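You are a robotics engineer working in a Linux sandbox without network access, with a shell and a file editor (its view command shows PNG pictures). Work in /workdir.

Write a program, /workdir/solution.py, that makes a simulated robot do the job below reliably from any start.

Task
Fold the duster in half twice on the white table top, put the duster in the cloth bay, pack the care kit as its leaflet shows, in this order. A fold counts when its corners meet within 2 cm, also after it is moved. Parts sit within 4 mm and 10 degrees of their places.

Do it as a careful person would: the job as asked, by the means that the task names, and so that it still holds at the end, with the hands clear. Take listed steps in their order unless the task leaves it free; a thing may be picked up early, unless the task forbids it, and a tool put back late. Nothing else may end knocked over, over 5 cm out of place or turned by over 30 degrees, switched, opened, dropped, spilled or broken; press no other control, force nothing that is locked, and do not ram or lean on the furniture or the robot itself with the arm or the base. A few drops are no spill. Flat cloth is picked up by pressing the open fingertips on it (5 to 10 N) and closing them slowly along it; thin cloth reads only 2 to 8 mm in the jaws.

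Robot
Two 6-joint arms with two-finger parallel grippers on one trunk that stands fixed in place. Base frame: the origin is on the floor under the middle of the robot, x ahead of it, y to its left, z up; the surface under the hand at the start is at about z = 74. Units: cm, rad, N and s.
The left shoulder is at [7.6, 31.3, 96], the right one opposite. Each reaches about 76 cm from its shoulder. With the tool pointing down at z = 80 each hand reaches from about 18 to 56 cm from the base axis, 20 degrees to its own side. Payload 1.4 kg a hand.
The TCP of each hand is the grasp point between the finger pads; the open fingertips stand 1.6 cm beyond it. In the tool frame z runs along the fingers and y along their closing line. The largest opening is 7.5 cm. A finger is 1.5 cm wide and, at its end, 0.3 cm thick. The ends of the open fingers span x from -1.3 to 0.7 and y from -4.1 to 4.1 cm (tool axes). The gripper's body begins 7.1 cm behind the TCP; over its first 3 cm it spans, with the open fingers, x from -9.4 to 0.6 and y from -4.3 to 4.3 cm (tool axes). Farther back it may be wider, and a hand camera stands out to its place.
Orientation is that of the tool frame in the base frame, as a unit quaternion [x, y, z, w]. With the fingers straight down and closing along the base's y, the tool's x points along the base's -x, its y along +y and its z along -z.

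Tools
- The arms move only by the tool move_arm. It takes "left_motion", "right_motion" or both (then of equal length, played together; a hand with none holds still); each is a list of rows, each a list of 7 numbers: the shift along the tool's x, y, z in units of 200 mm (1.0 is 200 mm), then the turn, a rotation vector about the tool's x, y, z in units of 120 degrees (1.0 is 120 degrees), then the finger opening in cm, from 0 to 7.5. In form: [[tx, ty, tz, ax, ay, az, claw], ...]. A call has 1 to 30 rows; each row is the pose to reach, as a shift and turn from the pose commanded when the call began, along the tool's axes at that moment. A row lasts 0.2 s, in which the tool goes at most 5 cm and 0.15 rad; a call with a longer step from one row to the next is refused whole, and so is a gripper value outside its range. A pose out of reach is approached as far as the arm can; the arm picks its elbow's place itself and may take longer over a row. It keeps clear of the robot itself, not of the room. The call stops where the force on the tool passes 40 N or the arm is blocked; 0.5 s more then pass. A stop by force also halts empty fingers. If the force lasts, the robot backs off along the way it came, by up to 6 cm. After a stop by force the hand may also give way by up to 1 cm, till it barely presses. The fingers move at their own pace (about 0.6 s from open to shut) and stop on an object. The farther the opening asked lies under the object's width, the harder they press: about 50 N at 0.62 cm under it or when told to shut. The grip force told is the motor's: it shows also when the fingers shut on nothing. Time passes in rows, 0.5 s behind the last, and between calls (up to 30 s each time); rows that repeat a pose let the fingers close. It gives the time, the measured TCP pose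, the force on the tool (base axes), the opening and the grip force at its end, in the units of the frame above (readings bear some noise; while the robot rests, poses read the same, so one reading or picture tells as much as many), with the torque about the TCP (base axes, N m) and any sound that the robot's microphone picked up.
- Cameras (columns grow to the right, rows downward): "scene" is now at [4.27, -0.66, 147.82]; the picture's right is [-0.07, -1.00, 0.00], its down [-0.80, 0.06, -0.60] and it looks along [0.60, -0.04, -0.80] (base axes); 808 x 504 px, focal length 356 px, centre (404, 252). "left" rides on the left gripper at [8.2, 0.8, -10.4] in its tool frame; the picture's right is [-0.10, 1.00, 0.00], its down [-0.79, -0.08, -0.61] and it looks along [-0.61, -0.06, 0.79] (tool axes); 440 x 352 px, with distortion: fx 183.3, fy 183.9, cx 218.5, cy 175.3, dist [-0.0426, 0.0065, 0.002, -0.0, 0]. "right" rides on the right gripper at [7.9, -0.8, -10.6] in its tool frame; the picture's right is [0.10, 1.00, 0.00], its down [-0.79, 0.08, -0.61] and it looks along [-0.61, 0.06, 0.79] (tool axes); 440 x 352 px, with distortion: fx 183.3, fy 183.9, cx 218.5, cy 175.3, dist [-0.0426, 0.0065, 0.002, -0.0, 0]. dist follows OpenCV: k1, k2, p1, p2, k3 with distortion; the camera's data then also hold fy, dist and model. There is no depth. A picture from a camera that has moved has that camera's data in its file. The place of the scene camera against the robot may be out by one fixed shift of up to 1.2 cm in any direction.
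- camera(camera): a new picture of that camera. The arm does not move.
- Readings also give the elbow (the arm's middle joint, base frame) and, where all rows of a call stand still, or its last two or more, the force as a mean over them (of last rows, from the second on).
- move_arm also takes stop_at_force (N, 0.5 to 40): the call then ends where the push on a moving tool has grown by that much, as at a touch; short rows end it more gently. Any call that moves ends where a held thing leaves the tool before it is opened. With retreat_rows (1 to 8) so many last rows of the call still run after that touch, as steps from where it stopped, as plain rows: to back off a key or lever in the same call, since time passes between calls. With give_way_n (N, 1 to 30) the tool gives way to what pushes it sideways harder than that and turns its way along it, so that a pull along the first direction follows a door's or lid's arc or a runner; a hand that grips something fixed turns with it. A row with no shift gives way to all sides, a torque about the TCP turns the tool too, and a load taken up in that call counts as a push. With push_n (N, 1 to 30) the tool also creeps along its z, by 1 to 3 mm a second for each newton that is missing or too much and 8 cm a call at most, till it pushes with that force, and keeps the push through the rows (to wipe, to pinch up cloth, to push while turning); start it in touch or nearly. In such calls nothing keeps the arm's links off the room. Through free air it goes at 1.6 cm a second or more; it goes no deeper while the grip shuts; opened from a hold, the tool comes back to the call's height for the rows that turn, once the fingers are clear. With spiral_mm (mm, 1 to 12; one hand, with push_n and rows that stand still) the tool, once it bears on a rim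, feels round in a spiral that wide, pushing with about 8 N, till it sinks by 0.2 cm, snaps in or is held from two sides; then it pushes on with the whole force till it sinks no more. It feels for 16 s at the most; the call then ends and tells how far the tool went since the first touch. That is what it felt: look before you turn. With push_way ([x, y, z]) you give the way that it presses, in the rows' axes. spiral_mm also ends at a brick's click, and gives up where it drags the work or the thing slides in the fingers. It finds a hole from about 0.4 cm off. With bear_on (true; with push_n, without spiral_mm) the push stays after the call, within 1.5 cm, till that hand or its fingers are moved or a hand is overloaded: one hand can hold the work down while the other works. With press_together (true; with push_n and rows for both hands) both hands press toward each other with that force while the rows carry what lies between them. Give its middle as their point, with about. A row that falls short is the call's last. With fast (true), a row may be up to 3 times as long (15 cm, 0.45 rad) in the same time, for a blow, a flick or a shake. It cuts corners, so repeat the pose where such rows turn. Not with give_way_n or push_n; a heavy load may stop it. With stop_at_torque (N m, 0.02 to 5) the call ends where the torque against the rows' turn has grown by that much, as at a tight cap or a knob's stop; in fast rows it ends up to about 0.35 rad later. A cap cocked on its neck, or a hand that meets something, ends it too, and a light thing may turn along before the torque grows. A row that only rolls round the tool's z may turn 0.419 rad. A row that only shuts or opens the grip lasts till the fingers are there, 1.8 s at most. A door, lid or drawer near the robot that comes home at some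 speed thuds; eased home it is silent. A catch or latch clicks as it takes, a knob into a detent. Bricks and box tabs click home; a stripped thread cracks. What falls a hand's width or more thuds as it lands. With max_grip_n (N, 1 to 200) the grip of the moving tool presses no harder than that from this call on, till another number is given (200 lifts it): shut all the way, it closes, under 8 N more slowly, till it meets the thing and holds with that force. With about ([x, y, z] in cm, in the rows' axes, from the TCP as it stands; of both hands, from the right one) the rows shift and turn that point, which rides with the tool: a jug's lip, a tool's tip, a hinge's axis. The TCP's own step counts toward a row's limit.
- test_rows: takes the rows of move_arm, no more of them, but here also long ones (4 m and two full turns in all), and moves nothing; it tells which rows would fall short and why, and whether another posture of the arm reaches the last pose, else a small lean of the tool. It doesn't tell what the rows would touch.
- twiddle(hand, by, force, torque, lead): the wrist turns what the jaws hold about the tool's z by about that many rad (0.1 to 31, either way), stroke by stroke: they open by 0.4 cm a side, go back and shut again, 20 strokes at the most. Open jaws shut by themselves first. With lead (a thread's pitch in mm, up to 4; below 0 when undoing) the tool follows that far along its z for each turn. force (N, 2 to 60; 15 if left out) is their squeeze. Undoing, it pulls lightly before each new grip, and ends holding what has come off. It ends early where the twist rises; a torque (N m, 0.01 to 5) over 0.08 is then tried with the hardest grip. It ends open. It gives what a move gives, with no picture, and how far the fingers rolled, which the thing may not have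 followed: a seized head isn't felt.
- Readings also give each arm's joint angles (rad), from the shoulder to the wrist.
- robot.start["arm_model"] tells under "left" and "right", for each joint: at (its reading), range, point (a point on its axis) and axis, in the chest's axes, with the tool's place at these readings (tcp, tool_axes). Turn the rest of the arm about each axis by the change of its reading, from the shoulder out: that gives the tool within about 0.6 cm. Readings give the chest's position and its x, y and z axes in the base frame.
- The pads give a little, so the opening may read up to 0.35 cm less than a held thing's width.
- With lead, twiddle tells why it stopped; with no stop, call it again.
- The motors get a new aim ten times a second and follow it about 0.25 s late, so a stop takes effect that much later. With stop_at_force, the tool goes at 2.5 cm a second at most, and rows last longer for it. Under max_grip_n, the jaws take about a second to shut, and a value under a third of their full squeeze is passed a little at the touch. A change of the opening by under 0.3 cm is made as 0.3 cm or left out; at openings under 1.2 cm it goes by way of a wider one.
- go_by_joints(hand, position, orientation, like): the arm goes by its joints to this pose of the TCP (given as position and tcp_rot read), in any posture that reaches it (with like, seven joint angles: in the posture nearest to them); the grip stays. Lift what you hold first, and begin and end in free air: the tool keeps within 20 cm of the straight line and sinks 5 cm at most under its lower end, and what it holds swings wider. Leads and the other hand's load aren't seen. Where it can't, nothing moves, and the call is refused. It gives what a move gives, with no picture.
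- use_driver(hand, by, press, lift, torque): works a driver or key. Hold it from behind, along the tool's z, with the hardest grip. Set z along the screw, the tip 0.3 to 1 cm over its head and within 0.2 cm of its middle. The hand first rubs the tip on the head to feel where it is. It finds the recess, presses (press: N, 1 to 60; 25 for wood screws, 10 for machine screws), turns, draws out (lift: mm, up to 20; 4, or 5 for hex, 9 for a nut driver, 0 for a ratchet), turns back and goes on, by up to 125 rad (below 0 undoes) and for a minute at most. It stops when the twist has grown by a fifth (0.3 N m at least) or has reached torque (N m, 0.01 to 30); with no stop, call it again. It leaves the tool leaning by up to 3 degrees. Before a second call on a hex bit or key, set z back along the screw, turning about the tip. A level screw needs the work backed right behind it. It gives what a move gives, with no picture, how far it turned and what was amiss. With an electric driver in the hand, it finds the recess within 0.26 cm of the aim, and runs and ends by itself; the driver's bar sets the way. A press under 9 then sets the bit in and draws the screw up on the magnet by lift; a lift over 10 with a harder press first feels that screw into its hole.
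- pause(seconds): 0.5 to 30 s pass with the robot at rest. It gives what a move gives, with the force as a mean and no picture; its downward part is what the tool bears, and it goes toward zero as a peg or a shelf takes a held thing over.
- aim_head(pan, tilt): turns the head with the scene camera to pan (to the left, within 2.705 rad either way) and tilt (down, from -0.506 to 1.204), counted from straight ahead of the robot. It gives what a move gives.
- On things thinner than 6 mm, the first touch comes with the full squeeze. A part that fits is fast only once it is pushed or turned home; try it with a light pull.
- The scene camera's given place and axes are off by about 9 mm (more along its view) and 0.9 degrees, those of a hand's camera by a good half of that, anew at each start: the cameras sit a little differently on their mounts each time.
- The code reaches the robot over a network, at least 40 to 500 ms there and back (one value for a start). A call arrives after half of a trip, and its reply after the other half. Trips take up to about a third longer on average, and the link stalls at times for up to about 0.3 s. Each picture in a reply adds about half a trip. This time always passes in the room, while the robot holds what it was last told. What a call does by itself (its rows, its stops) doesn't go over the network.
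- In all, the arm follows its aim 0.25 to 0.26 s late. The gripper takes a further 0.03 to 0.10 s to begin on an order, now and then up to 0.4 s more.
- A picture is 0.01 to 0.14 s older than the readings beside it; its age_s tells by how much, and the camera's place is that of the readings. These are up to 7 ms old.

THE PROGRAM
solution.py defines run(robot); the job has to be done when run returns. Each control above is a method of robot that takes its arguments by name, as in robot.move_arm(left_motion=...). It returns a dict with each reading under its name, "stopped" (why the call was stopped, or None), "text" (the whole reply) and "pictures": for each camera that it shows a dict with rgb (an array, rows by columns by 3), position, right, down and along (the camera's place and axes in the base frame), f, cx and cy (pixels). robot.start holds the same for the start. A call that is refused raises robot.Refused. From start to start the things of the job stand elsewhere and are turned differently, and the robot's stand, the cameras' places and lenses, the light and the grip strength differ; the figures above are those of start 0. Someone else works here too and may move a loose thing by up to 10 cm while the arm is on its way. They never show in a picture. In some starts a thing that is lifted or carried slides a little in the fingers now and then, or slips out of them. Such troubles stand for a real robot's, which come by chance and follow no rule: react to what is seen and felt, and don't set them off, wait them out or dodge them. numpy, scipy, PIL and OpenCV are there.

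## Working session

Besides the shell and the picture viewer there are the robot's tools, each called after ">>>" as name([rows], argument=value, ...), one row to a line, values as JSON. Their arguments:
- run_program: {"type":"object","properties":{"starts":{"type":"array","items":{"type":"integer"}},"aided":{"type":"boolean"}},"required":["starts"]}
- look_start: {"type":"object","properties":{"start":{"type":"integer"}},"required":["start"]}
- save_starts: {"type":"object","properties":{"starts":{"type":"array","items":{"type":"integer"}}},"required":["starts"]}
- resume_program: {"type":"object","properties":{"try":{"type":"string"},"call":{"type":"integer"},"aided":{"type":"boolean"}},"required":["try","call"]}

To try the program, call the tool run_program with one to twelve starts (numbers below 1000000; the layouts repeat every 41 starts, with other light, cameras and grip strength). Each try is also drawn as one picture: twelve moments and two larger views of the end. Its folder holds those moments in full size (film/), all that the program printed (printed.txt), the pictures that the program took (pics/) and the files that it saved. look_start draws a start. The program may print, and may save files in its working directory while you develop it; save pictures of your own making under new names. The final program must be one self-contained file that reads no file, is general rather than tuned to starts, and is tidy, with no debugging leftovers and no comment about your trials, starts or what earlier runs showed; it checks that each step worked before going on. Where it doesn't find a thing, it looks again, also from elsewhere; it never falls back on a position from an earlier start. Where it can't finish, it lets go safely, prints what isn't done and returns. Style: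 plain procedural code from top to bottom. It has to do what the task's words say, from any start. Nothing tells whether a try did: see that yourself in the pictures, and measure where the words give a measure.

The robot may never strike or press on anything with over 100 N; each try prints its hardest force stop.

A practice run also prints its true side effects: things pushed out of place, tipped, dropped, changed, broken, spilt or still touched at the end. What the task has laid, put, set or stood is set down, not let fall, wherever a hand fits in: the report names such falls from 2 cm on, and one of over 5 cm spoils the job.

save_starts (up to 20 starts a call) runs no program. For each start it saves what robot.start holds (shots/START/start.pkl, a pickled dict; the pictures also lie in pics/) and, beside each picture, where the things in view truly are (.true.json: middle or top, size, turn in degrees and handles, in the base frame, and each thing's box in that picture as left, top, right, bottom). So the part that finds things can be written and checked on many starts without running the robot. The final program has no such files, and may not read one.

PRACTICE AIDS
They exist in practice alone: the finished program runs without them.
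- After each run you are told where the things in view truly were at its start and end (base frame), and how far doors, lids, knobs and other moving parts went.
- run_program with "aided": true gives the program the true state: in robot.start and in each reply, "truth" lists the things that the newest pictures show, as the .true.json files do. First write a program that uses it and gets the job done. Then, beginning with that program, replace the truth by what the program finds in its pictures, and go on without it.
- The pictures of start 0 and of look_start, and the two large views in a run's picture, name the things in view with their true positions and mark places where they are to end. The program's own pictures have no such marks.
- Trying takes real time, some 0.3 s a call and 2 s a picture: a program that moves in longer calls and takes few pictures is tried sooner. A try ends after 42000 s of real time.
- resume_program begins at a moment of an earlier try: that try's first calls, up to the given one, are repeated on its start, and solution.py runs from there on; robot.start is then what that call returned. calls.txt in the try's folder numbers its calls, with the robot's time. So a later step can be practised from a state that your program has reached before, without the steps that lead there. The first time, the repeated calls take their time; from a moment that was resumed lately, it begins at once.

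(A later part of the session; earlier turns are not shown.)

View /tmp/m.png

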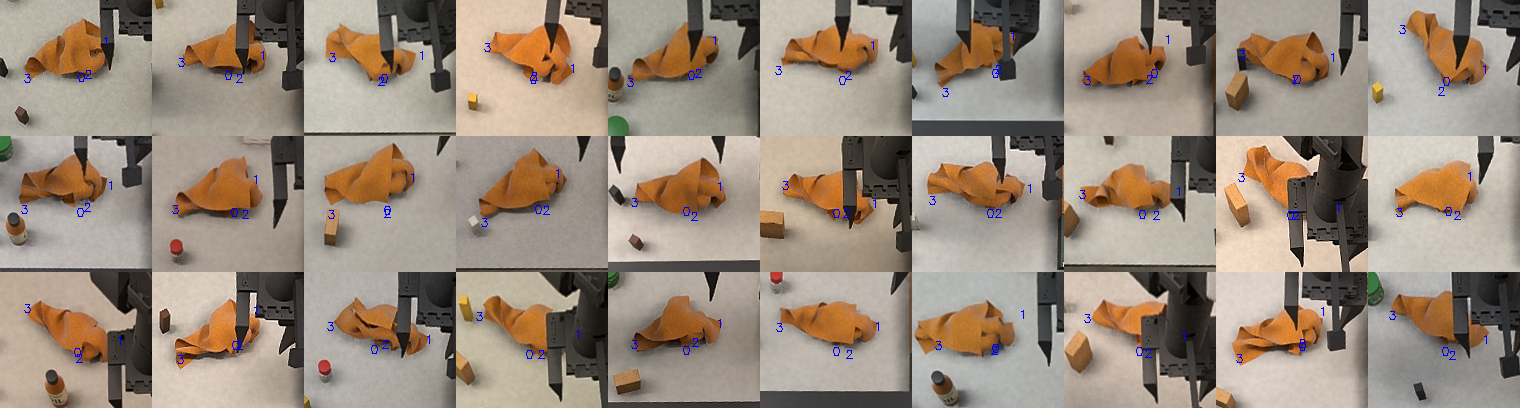

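```bash
cd /workdir; for s in 2 4; do echo == $s; grep -vE "search|look |in hand|gripped" runs/042_start$s/log.txt | cut -c1-200 | sed -n '/MARK m0/,$p' | head -24; done; grep -h " asked" runs/042*/log.txt | awk '{print $NF}' | sort -n | tr '\n' ' '; cat dev/f1.py | head -5; sed -n 330,665p dev/d_parts.py
```

```text
== 2
  86.6 MARK m0
  93.1 take left [47.19  3.33] shift [0.   0.36] (3, array([-2.5,  1.9])) opening 5.4
 103.5 pinch left p [46.88  3.62 75.79] aim [46.88  3.62 75.79] F [-1.3, 0.6, 7.8] T [0.0, 0.04, -0.01] gap 0.39 6.3 None
 104.7    asked [47.19  3.69] down [ 0.07 -0.05] got [-0.17 -0.23  0.21] now [-1.18  0.48  0.97] gap 0.22
 112.9 top 9 kite ([[54.4, -4.3, 74.1], [44.1, 0.8, 75.5], [48.1, 8.6, 74.1], [52.6, 15.8, 78.0]], 0.23, 80.1) area 187 [11.6, 8.9, 9.3, 20.6, 14.4, 17.4]
 112.9 kite left False length 22.1 flaw 2.01 gap 0.21 (3, array([-3.3,  1.2])) (1, array([-1.6,  5.8]))
 128.3 take right [46.94 -2.61] shift [-1.08  0.48] (1, array([-1.8,  2.6])) opening 5.4
 139.7 pinch right p [45.44 -2.28 76.09] aim [45.44 -2.28 76.09] F [-0.3, 0.5, 7.9] T [-0.02, 0.04, 0.01] gap 0.41 15.1 None
 140.9    asked [45.86 -2.13] down [0.35 0.02] got [-0.34  0.02  0.5 ] now [-1.2  -0.63  1.45] gap 0.38
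 149.4 top 12 kite ([[48.3, -23.8, 74.9], [56.4, -22.0, 77.5], [49.7, -11.9, 77.1], [46.2, -9.7, 74.1]], 0.23, 80.7) area 234 [8.7, 12.1, 5.1, 14.3, 12.2, 16.3]
 149.4 kite right False length 18.2 flaw 1.07 gap 0.36 (1, array([0.2, 3.2])) (3, array([-0.6, -0.1]))
 163.2 take left [ 49.68 -10.26] shift [0.24 0.36] (2, array([ 0. , -2.5])) opening 5.4
 170.9 pinch left p [49.42 -9.68 75.66] aim [49.42 -9.68 75.66] F [-3.5, 2.4, 7.1] T [0.03, 0.0, 0.02] gap 0.21 53.8 None
 172.1    asked [49.92 -9.9 ] down [ 0.38 -0.36] got [0.48 0.08 0.4 ] now [-0.25  0.78  0.79] gap 0.21
 180.8 top 15 kite ([[48.2, -2.0, 74.1], [52.3, -13.6, 77.9], [42.9, 4.8, 74.1], [52.5, 15.4, 78.9]], 0.35, 79.9) area 311 [12.9, 21.0, 15.1, 18.6, 8.6, 29.0]
 180.8 kite left True length 27.8 flaw 1.59 gap 0.21 (3, array([-2.9,  1.1])) (1, array([-2.2, -0.1]))
 206.9 take right [ 53.63 -11.01] shift [-1.8   0.84] (1, array([ 0.5, -3.7])) opening 5.4
 212.4 pinch right p [ 52.12 -10.22  75.72] aim [ 52.12 -10.22  75.72] F [-0.8, -1.2, 7.2] T [0.01, 0.08, -0.02] gap 0.21 54.0 None
 213.6    asked [ 51.83 -10.17] down [0.78 0.22] got [ 0.35 -0.06  0.12] now [-0.22 -0.22  1.37] gap 0.21
 223.5 top 18 kite ([[46.2, -12.6, 74.1], [53.5, -28.1, 77.8], [54.8, -9.3, 77.5], [56.8, 0.7, 74.1]], 0.29, 81.6) area 271 [17.5, 18.8, 10.7, 17.0, 9.8, 29.2]
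 223.5 kite right False length 25.5 flaw 1.34 gap 0.21 (1, array([-2.2, -2.8])) (3, array([-0. ,  0.5]))
 249.4 LOST 5.45 3.04
 256.9 top 19 loop0 ([[46.2, -12.6, 74.1], [55.3, -27.8, 77.4], [54.7, -9.2, 76.7], [56.7, 0.7, 74.2]], 0.31, 80.8) area 278 [18.0, 18.6, 10.4, 16.9, 9.5, 28.7]
 258.1 MARK m1
== 4
 191.0 MARK m0
 198.9 LOST 6.16 7.52
 206.3 top 13 loop0 ([[37.0, -22.6, 74.1], [45.7, -28.6, 74.9], [37.5, -24.2, 78.6], [35.1, -7.2, 74.1]], 0.21, 79.7) area 161 [10.6, 10.0, 17.7, 15.5, 4.8, 23.9]
 208.0 MARK m1
 215.8 LOST 6.16 7.52
 223.3 top 14 loop0 ([[37.0, -22.6, 74.1], [45.7, -28.6, 74.9], [37.5, -24.2, 78.6], [35.1, -7.2, 74.1]], 0.21, 79.7) area 161 [10.6, 10.0, 17.7, 15.5, 4.8, 23.9]
 225.0 MARK m2
 233.0 LOST 6.16 7.52
 240.5 top 15 loop0 ([[37.0, -22.6, 74.1], [45.7, -28.6, 74.9], [37.5, -24.2, 78.6], [35.1, -7.2, 74.1]], 0.21, 79.7) area 161 [10.6, 10.0, 17.7, 15.5, 4.8, 23.9]
 242.1 MARK m3
 250.1 LOST 6.16 7.52
 257.7 top 16 loop0 ([[37.0, -22.6, 74.1], [45.7, -28.6, 74.9], [37.5, -24.2, 78.6], [35.1, -7.2, 74.1]], 0.21, 79.7) area 162 [10.6, 10.0, 17.7, 15.5, 4.8, 23.9]
 259.3 MARK m4
 267.1 LOST 6.16 7.52
 274.7 top 17 loop0 ([[37.0, -22.6, 74.1], [45.7, -28.6, 74.9], [37.6, -24.3, 78.7], [35.1, -7.1, 74.1]], 0.21, 79.7) area 161 [10.6, 9.9, 18.0, 15.6, 4.9, 24.0]
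 276.4 MARK m5
0.0 0.0 0.0 0.0 0.0 0.0 0.0 0.0 0.0 0.0 0.0 0.04 0.07 0.13 0.15 0.15 0.15 0.16 0.16 0.18 0.18 0.18 0.18 0.18 0.18 0.18 0.18 0.18 0.18 0.18 0.18 0.18 0.18 0.18 0.18 0.18 0.18 0.18 0.2 0.2 0.2 0.2 0.2 0.2 0.2 0.2 0.2 0.2 0.2 0.2 0.2 0.2 0.2 0.2 0.2 0.2 0.2 0.2 0.2 0.2 0.2 0.2 0.2 0.2 0.2 0.2 0.2 0.2 0.2 0.2 0.2 0.2 0.2 0.2 0.21 0.21 0.21 0.22 0.22 0.22 0.22 0.22 0.22 0.22 0.22 0.22 0.22 0.22 0.22 0.22 0.22 0.22 0.22 0.22 0.22 0.22 0.23 0.23 0.23 0.23 0.23 0.23 0.23 0.23 0.23 0.24 0.25 0.25 0.25 0.25 0.25 0.25 0.26 0.26 0.26 0.26 0.27 0.27 0.27 0.27 0.27 0.29 0.29 0.3 0.3 0.31 0.31 0.31 0.31 0.31 0.31 0.34 0.35 0.35 0.38 0.4 0.41 0.41 0.42 0.43 0.76 0.93 1.21 1.22 
def fold_once(left, right):
    take_corner("left", left); take_corner("right", right)
    span = lift_between(26, 21, 0.8)
    lay_away(26, span, 0.8)
    return best[1]


def carry(plan, held, goal):
    """Carries the part till it is at the pose goal. Tells whether it is still in the hand."""
    hand, name = plan["hand"], plan["name"]
    S["parts"].pop(name, None)
    load = placed(PARTS[name]["edges"][0][::4], held)
    for _ in range(2):
        if go_over(hand, chain(goal, inverse(held)), load) and holds(plan):
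            return True
        if not holds(plan):
            break
    S["lost at"] = S["pose"][hand][0]
    return False


def stand(plan, held):
    """Carries the part to its goal on the table and sets it down."""
    hand, name, goal = plan["hand"], plan["name"], plan["goal"]
    if not carry(plan, held, raised(goal, 2.0)):
        return False
    held = in_hand(plan, look(hand), held)
    travel({hand: [chain(raised(goal, height), inverse(held)) for height in (1.0, 0.4, 0.0, -0.3)]}, step=1.0)
    st(hand, "stood")  # DEV
    S["parts"][name] = (at(chain(S["pose"][hand], held)[0], goal[0][2]), goal[1])
    let_go_of(plan)
    return True


def shift_part(hand, name, wanted, allowed):
    """Stands the part elsewhere, first moving a part that is in the way. Tells whether there was a way to try."""
    pitches = (-45, -30, -15, 0, 10, 20, 30, 40, 48, 53, 57, 58.5, 63)
    goals = standing_places(name, hand, wanted, allowed)
    plan = plan_move(hand, name, goals, pitches)
    loose = [other for other in S["parts"] if other != name and other not in S["packed"]]
    unhindered = plan or plan_move(hand, name, goals, pitches, loose)
    if plan is None and unhindered:
        cloud, spot = placed(hand_points(OPEN), tool_on(unhindered["start"], unhindered["grasp"])), S["parts"][name][0]
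        for other in sorted(loose, key=lambda other: distances(cloud, obstacles()[other]).min())[:3]:
            goals = standing_places(other, hand, S["table"] + [-15, 48], lambda spots: (
                np.linalg.norm(spots[:, None] - cloud[::8, :2], axis=2).min(1) > 8) & (spots[:, 1] > spot[1]))
            plan = plan or plan_move(hand, other, goals, pitches)
    if plan is None:
        return False
    if hand == "left" and S["aim"]["right"][0][1] > -25 or hand == "right" and S["aim"]["left"][0][1] < 45:
        park("left" if hand == "right" else "right")
    print("shift", hand, plan["name"], "pitch %.0f cost %.2f" % (np.degrees(plan["pitch"]), plan["cost"]), plan["start"][0], plan["goal"][0])  # DEV
    held = take(plan)
    if held is None or not stand(plan, held):
        put_back(plan, held) if held is not None and holds(plan) else locate(plan["name"])
    return True


# ---------------------------------------------------------------- packing

POCKET_PITCHES = (0, 5, 10, 15, 20, -8, -15)
LAST_BIT = 1.05


def pocket_pose(name):
    x, y = ROUND_POCKETS[name][:2] if name in ROUND_POCKETS else (FRONT_ROW_X, S["stick pockets"].get(name, 0.0))
    seat = np.array([x, y, FLOOR_Z + PARTS[name]["size"][2] / 2])
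    return chain(S["caddy"], (seat, rot([0, 0, math.pi / 2])))


def pocket_goals(name):
    """The part's poses in its pocket; for want of room it may be let go to slide down the last bit by itself."""
    return [(0.5 * short, raised(pose, short)) for pose in variants(name, pocket_pose(name))
            for short in ((0.0, LAST_BIT) if name in STICKS else (0.0,))]


def pockets_in_reach(shift):
    """Whether, with the caddy shifted so, the right hand could set each part in next to the earlier ones."""
    actual = {key: S[key] for key in ("caddy", "parts")}
    S.update(caddy=(S["caddy"][0] + at(shift, 0), S["caddy"][1]), parts={})
    for name in PARTS:
        grasps = (grasp_of(name, pitch, crosswise) for pitch in np.radians(POCKET_PITCHES)
                  for crosswise in ((0, 1) if name == "cork" else (0,)))
        if not any(easiest("right", pocket_goals(name), grasp, width + 0.8, obstacles()) for grasp, width in grasps):
            print("pocket out of reach", name, shift)  # DEV
            break
        S["parts"][name] = pocket_pose(name)
    all_in = len(S["parts"]) == len(PARTS)
    S.update(actual)
    return all_in


def locate_caddy():
    """Finds the caddy anew; the packed parts have gone along with it."""
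    park("right")
    views = [look("scene")]
    score, pose = find_caddy(views)
    if score < SEEN or norm(pose[0] - S["caddy"][0]) > 0.5:
        spot = (S["caddy"] if score < SEEN else pose)[0]
        score, pose = find_caddy(views + overviews(spot, "right"))
        if score < SEEN:
            raise Failed("the caddy is not to be found")
        S["caddy"] = pose
        S["parts"].update({name: pocket_pose(name) for name in S["packed"]})
    print("caddy", score, pose[0], np.degrees(rotvec(pose[1])[2]), S["truth"].get("care kit caddy", {}).get("centre"))  # DEV


def push_caddy(wall, towards, yaw, pitch, distance):
    """Pushes on a point of the caddy's wall with both open fingertips; wall, towards and yaw are in its frame."""
    R, way = S["caddy"][1] @ tool(yaw, pitch), S["caddy"][1] @ at(heading(towards), 0)
    fingers = finger_points(OPEN, 1)[:16] @ R.T
    touch = placed(at(wall, 1.4), S["caddy"]) - way * (fingers @ way).max() - UP * fingers[:, 2].min()
    S["grip"]["right"] = OPEN
    if go_over("right", (touch - 1.2 * way + UP * 4, R)):
        straight("right", touch - 1.2 * way, step=1.5)
        straight("right", touch + way * distance, step=0.6)
        behind = float((S["aim"]["right"][0] - S["pose"]["right"][0]) @ way)
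        straight("right", touch + way * (distance + min(behind + 0.2, 2.2)), step=0.4, rest=1)
        st("right", "pushed")  # DEV
        straight("right", S["pose"]["right"][0] - 1.3 * way, step=1.0)
    locate_caddy()


def slide_caddy_sideways(y):
    for _ in range(3):
        by = y - S["caddy"][0][1]
        if abs(by) > 1.2:
            side = math.copysign(1, by)
            push_caddy((0, -side * CADDY_HALF[1]), side * math.pi / 2, -math.pi / 2, 0.0 if by > 0 else 0.6, abs(by))


def bring_pockets_in_reach():
    """Where the front pockets lie too close to the robot, pushes the empty caddy a little way off."""
    shifts = [(0, 0), (1.5, 0), (3, 0)] + [(3, -aside) for aside in (2.5, 5, 7.5, 10, 12.5)]
    ahead, aside = next((shift for shift in shifts if pockets_in_reach(np.array(shift) - [0.7, 0])), shifts[-1])
    print("shift caddy", ahead, aside)  # DEV
    slide_caddy_sideways(S["caddy"][0][1] + aside)
    if ahead:
        push_caddy((BAY_X + BAY_HALF, 0), 0.0, 0.0, 0.6, ahead)


def read_labels(views):
    """Which stick belongs in which pocket, from the colours of the labels in front of the pockets."""
    spots = placed(np.array([[LABEL_X, y, FOAM_Z] for y in STICK_POCKETS_Y]), S["caddy"])
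    votes = np.zeros((4, 4))
    for view in views:
        pixels = project(view, spots)
        votes += [sample(likeness(view, stick), pixels) * sample(view["free"], pixels, 0) for stick in STICKS]
    print("labels", votes)  # DEV
    return {STICKS[i]: STICK_POCKETS_Y[j] for i, j in zip(*linear_sum_assignment(-votes))}


def leaving_out(view, clouds):
    """The same picture without what these clouds of points cover."""
    covered = np.zeros_like(view["free"])
    for points in clouds:
        ahead = points[(points - view["pose"][0]) @ view["pose"][1][:, 2] > 1.0]
        if len(ahead):
            cv2.fillPoly(covered, [cv2.convexHull(np.int32(project(view, ahead) + 0.5))], 1)
    return dict(view, free=view["free"] * (1 - cv2.dilate(covered, np.ones((7, 7), np.uint8))))


def above_foam(name):
    return upper_part(PARTS[name], FOAM_Z - FLOOR_Z - PARTS[name]["size"][2] / 2 - 0.1)


def packed_clouds():
    return [placed(above_foam(name)["edges"][0], S["parts"][name]) for name in S["packed"]]


def unhidden(view, point):
    """The same picture without the packed parts that stand nearer to the camera than this point."""
    eye = view["pose"][0][:2]
    return leaving_out(view, [cloud for cloud in packed_clouds() if norm(cloud.mean(0)[:2] - eye) < norm(point[:2] - eye) - 1])


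def caddy_from(view):
    """The caddy's pose as this close picture shows it, or None if it is no longer there."""
    pose = fit_pose(CADDY, [view], S["caddy"], [0.5, 0.5, 0.2, 0.004, 0.004, 0.015], (7, 4, 2, 1.5))
    score = support(CADDY, [view], pose[0][None], pose[1], shaded=True)[0]
    print("caddy_from %.2f" % score)  # DEV
    return pose if score > 0.2 else None


def height_in_pocket(name, view):
    """How far above its seat the picture shows the part in its pocket, or None if it is not there."""
    view = unhidden(view, pocket_pose(name)[0])
    p, R = chain(caddy_from(leaving_out(view, packed_clouds())) or S["caddy"], chain(inverse(S["caddy"]), pocket_pose(name)))
    heights = np.arange(-0.3, 3.0, 0.15)
    scores = np.max([support(above_foam(name), [view], p + [x, y, 0] + heights[:, None] * UP, R, shaded=True)
                     for x, y in grid((-0.1, -0.1), (0.1, 0.1), 0.1)], 0) - 0.05 * np.maximum(heights - 0.3, 0)
    print("in pocket", name, "%.2f at %.2f" % (scores.max(), heights[scores.argmax()]), "low %.2f" % scores[:6].max())  # DEV
    keep(view, name + "_in", shapes=[(above_foam(name), (p + heights[scores.argmax()] * UP, R))])  # DEV
    return heights[scores.argmax()] if scores.max() > 0.15 else None


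# The way of a part's lowest corner into the pocket's corner: two shifts, the height over the foam, the share of tilt.
ENTRY = [(-0.25, -0.25, 0.7, 1), (-0.25, -0.25, 0.3, 1), (-0.25, -0.25, 0.0, 1), (-0.25, -0.25, -0.3, 1), (-0.25, -0.25, -0.5, 1),
         (0.0, -0.25, -0.55, 1), (0.3, -0.25, -0.55, 1), (0.6, -0.2, -0.55, 1), (0.45, 0.1, -0.6, 1),
         (0.35, 0.4, -0.6, 1), (0.3, 0.65, -0.65, 1), (0.3, 0.45, -0.8, 0.9), (0.3, 0.3, -1.0, 0.7),
         (0.2, 0.2, -1.2, 0.45), (0.1, 0.1, -1.4, 0.2), (0, 0, -1.6, 0), (0, 0, -1.6, 0)]


def entry_way(name, goal, lean):
    """The part's poses on the way into the pocket: tilted towards lean, its low corner is guided by the walls."""
    size = PARTS[name]["size"]
    corner = at(lean * size[:2] * (0.35 if PARTS[name]["round"] else 0.5), -size[2] / 2)
    tilt = np.cross(UP, at(lean * np.maximum(0.28 / size[:2], 0.05), 0))
    return [chain(goal, (corner + at(lean * [a, b], FOAM_Z - FLOOR_Z + height) - rot(tilt * share) @ corner,
                         rot(tilt * share))) for a, b, height, share in ENTRY]


def leans_for(plan, held, goal):
    """The sides towards which the hand has room to tilt the part, the best first."""
    hand, things, ranked = plan["hand"], obstacles((plan["name"],)), []
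    for lean in np.array([(1, 1), (-1, -1), (1, -1), (-1, 1)]):
        way = [chain(pose, inverse(held)) for pose in entry_way(plan["name"], goal, lean)[::3]]
        room = min(clearance(placed(hand_points(plan["width"]), pose), things) for pose in way)
        if room > 0.2 and min(margin(hand, *pose) for pose in way) > 0.02 and accepted(hand, way[:4]):
            ranked.append((-min(room, 1.0), len(ranked), lean))
    print("leans", ranked)  # DEV
    return [lean for _, _, lean in sorted(ranked)] or [np.zeros(2)]


def line_up(plan, held, seat, lean):
    """Brings the part to the start of its way in by the hand's camera. Gives the tool's way and the part's hold."""
    hand, name = plan["hand"], plan["name"]
    held = in_hand(plan, look(hand), held)
    for _ in range(4):
        view = look(hand)
        caddy = caddy_from(leaving_out(view, packed_clouds() + [placed(PARTS[name]["edges"][0], chain(view["tool"], held))]))
        if caddy is None:
            return None, held
        way = [chain(pose, inverse(held)) for pose in entry_way(name, chain(caddy, seat), lean)]
        off = np.append(way[0][0] - view["tool"][0], rotvec(way[0][1] @ view["tool"][1].T))
        keep(view, name + "_servo", shapes=[(CADDY, caddy), (PARTS[name], chain(view["tool"], held))], k=2)  # DEV
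        T = S["truth"]  # DEV
        if TN[name] in T and "care kit caddy" in T:  # DEV
            print("servo", name, off[:3], np.degrees(off[3:]), "caddy", caddy[0] - S["caddy"][0], "err", np.array(T[TN[name]]["centre"]) - T["care kit caddy"]["centre"] + [0, 0, 1.7] - chain(view["tool"], held)[0] + caddy[0], T["care kit caddy"]["centre"])  # DEV
        if norm(off[:3] * [1, 1, 0.5]) < 0.18 and norm(off[3:]) < 0.025:
            break
        straight(hand, *nudged(S["aim"][hand], off))
    return way, held


def insert(plan, held):
    """Carries the part over its pocket and sets it in. Tells whether it is in; if not, it may still be held."""
    hand, name, depth = plan["hand"], plan["name"], FOAM_Z - FLOOR_Z
    goal = (pocket_pose(name)[0], plan["goal"][1])
    seat, rest = chain(inverse(S["caddy"]), goal), LAST_BIT - (plan["goal"][0] - goal[0])[2]
    if not carry(plan, held, raised(goal, depth + 1.6)):
        return False
    for lean in (leans_for(plan, held, goal) * 6)[:6]:
        way, held = line_up(plan, held, seat, lean)
        if way is None:
            break
        lag = 0.5 * (S["aim"][hand][0] - S["pose"][hand][0])
        play(rows_through([{hand: (p + lag, R, 0.0)} for p, R in way[1:]]))
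        above = S["pose"][hand][0][2] - way[-1][0][2]
        st(hand, "entered %s %.2f" % (lean, above))  # DEV
        if holds(plan) and above < 0.7:
            if rest > 0.5:
                straight(hand, *raised(S["aim"][hand], -rest - 0.45), step=0.5, rest=1)
                st(hand, "home %.2f" % (S["pose"][hand][0][2] - way[-1][0][2] + rest))  # DEV
            let_go_of(plan, 0.9)
            return True
        if not holds(plan):
            S["lost at"] = S["pose"][hand][0]
            break
        straight(hand, *raised(way[-1], 3.2))
    return False


def put_back(plan, held):
    """Stands a part that could not be brought to its goal on free table."""
    hand, name = plan["hand"], plan["name"]
    goals = standing_places(name, hand, S["pose"][hand][0][:2], lambda spots: spots[:, 1] > S["caddy"][0][1])
    choice = easiest(hand, goals, plan["grasp"], plan["width"] + 0.8, obstacles((name,)))
    if choice is None or not stand(dict(plan, goal=choice[1]), held):
        if holds(plan):
            raise Failed(f"there is no way to set the part '{name}' down")
        locate(name)


def handy(spots):
    """Which of these spots the right hand reaches with its fingers straight down."""
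    return (np.linalg.norm(spots - BASE["right"][:2], axis=1) < 46) & (spots[:, 1] > S["caddy"][0][1])


def pack(name):
    """Gets the part into its pocket; the left hand first passes it over where the right one cannot reach it."""
    relay = np.array([max(30.0, S["table"][0] - 27), -8.0])
    for _ in range(10):
        park("left")
        if S["aim"]["right"][0][1] > S["caddy"][0][1] + 12:
            park("right")
        check_parts()
        plan = plan_move("right", name, pocket_goals(name), POCKET_PITCHES)
        if plan is None:
            hands = ("left", "right") if S["parts"][name][0][1] > 3 else ("right", "left")
            if not any(shift_part(hand, name, relay - [0, 8 * (hand == "right")], handy) for hand in hands):
                locate(name)
            continue
        print("insert", name, "pitch %.0f cost %.2f" % (np.degrees(plan["pitch"]), plan["cost"]), plan["start"][0], np.degrees(angle_of(-chain(plan["goal"], plan["grasp"])[1][:, 0])).round(), plan["goal"][0][2] - pocket_pose(name)[0][2])  # DEV
        held = take(plan)
        if held is not None and insert(plan, held):
            height = height_in_pocket(name, look("right"))
            if height is None:
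                heights = [height_in_pocket(name, view) for view in overviews(pocket_pose(name)[0], "right")]
                height = min((height for height in heights if height is not None), default=None)
            S["parts"][name] = raised(pocket_pose(name), height or 0.0)
            if height is not None and height < 0.7:
                S["parts"][name] = pocket_pose(name)
                S["packed"].append(name)
                return
            if height is None:
                locate(name)
        elif held is not None and holds(plan):
            put_back(plan, held)
            locate_caddy()
        else:
            locate(name)
    raise Failed(f"the part '{name}' is not in its pocket")


def survey_things(views):
    """Finds the caddy, the table and the parts in the survey's pictures."""
    views = [studied(view) for view in views]
    score, S["caddy"] = find_caddy([view for view in views if view["name"] != "left"])
    if score < SEEN:
        raise Failed("the caddy is not to be found")
    S.update(table=find_table(views[0]), parts={}, packed=[], shown={}, duster=None)
    S["stick pockets"] = read_labels([view for view in views if view["name"] == "right"])
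    print("caddy", score, S["caddy"][0], "table", S["table"], S["stick pockets"])  # DEV
    for name in PARTS:
        score, pose = search_part(name, [view for view in views if view["name"] != "right"], stands=True)
        if score > SEEN:
            S["parts"][name] = pose
        if score < 0.45:
            locate(name)
```

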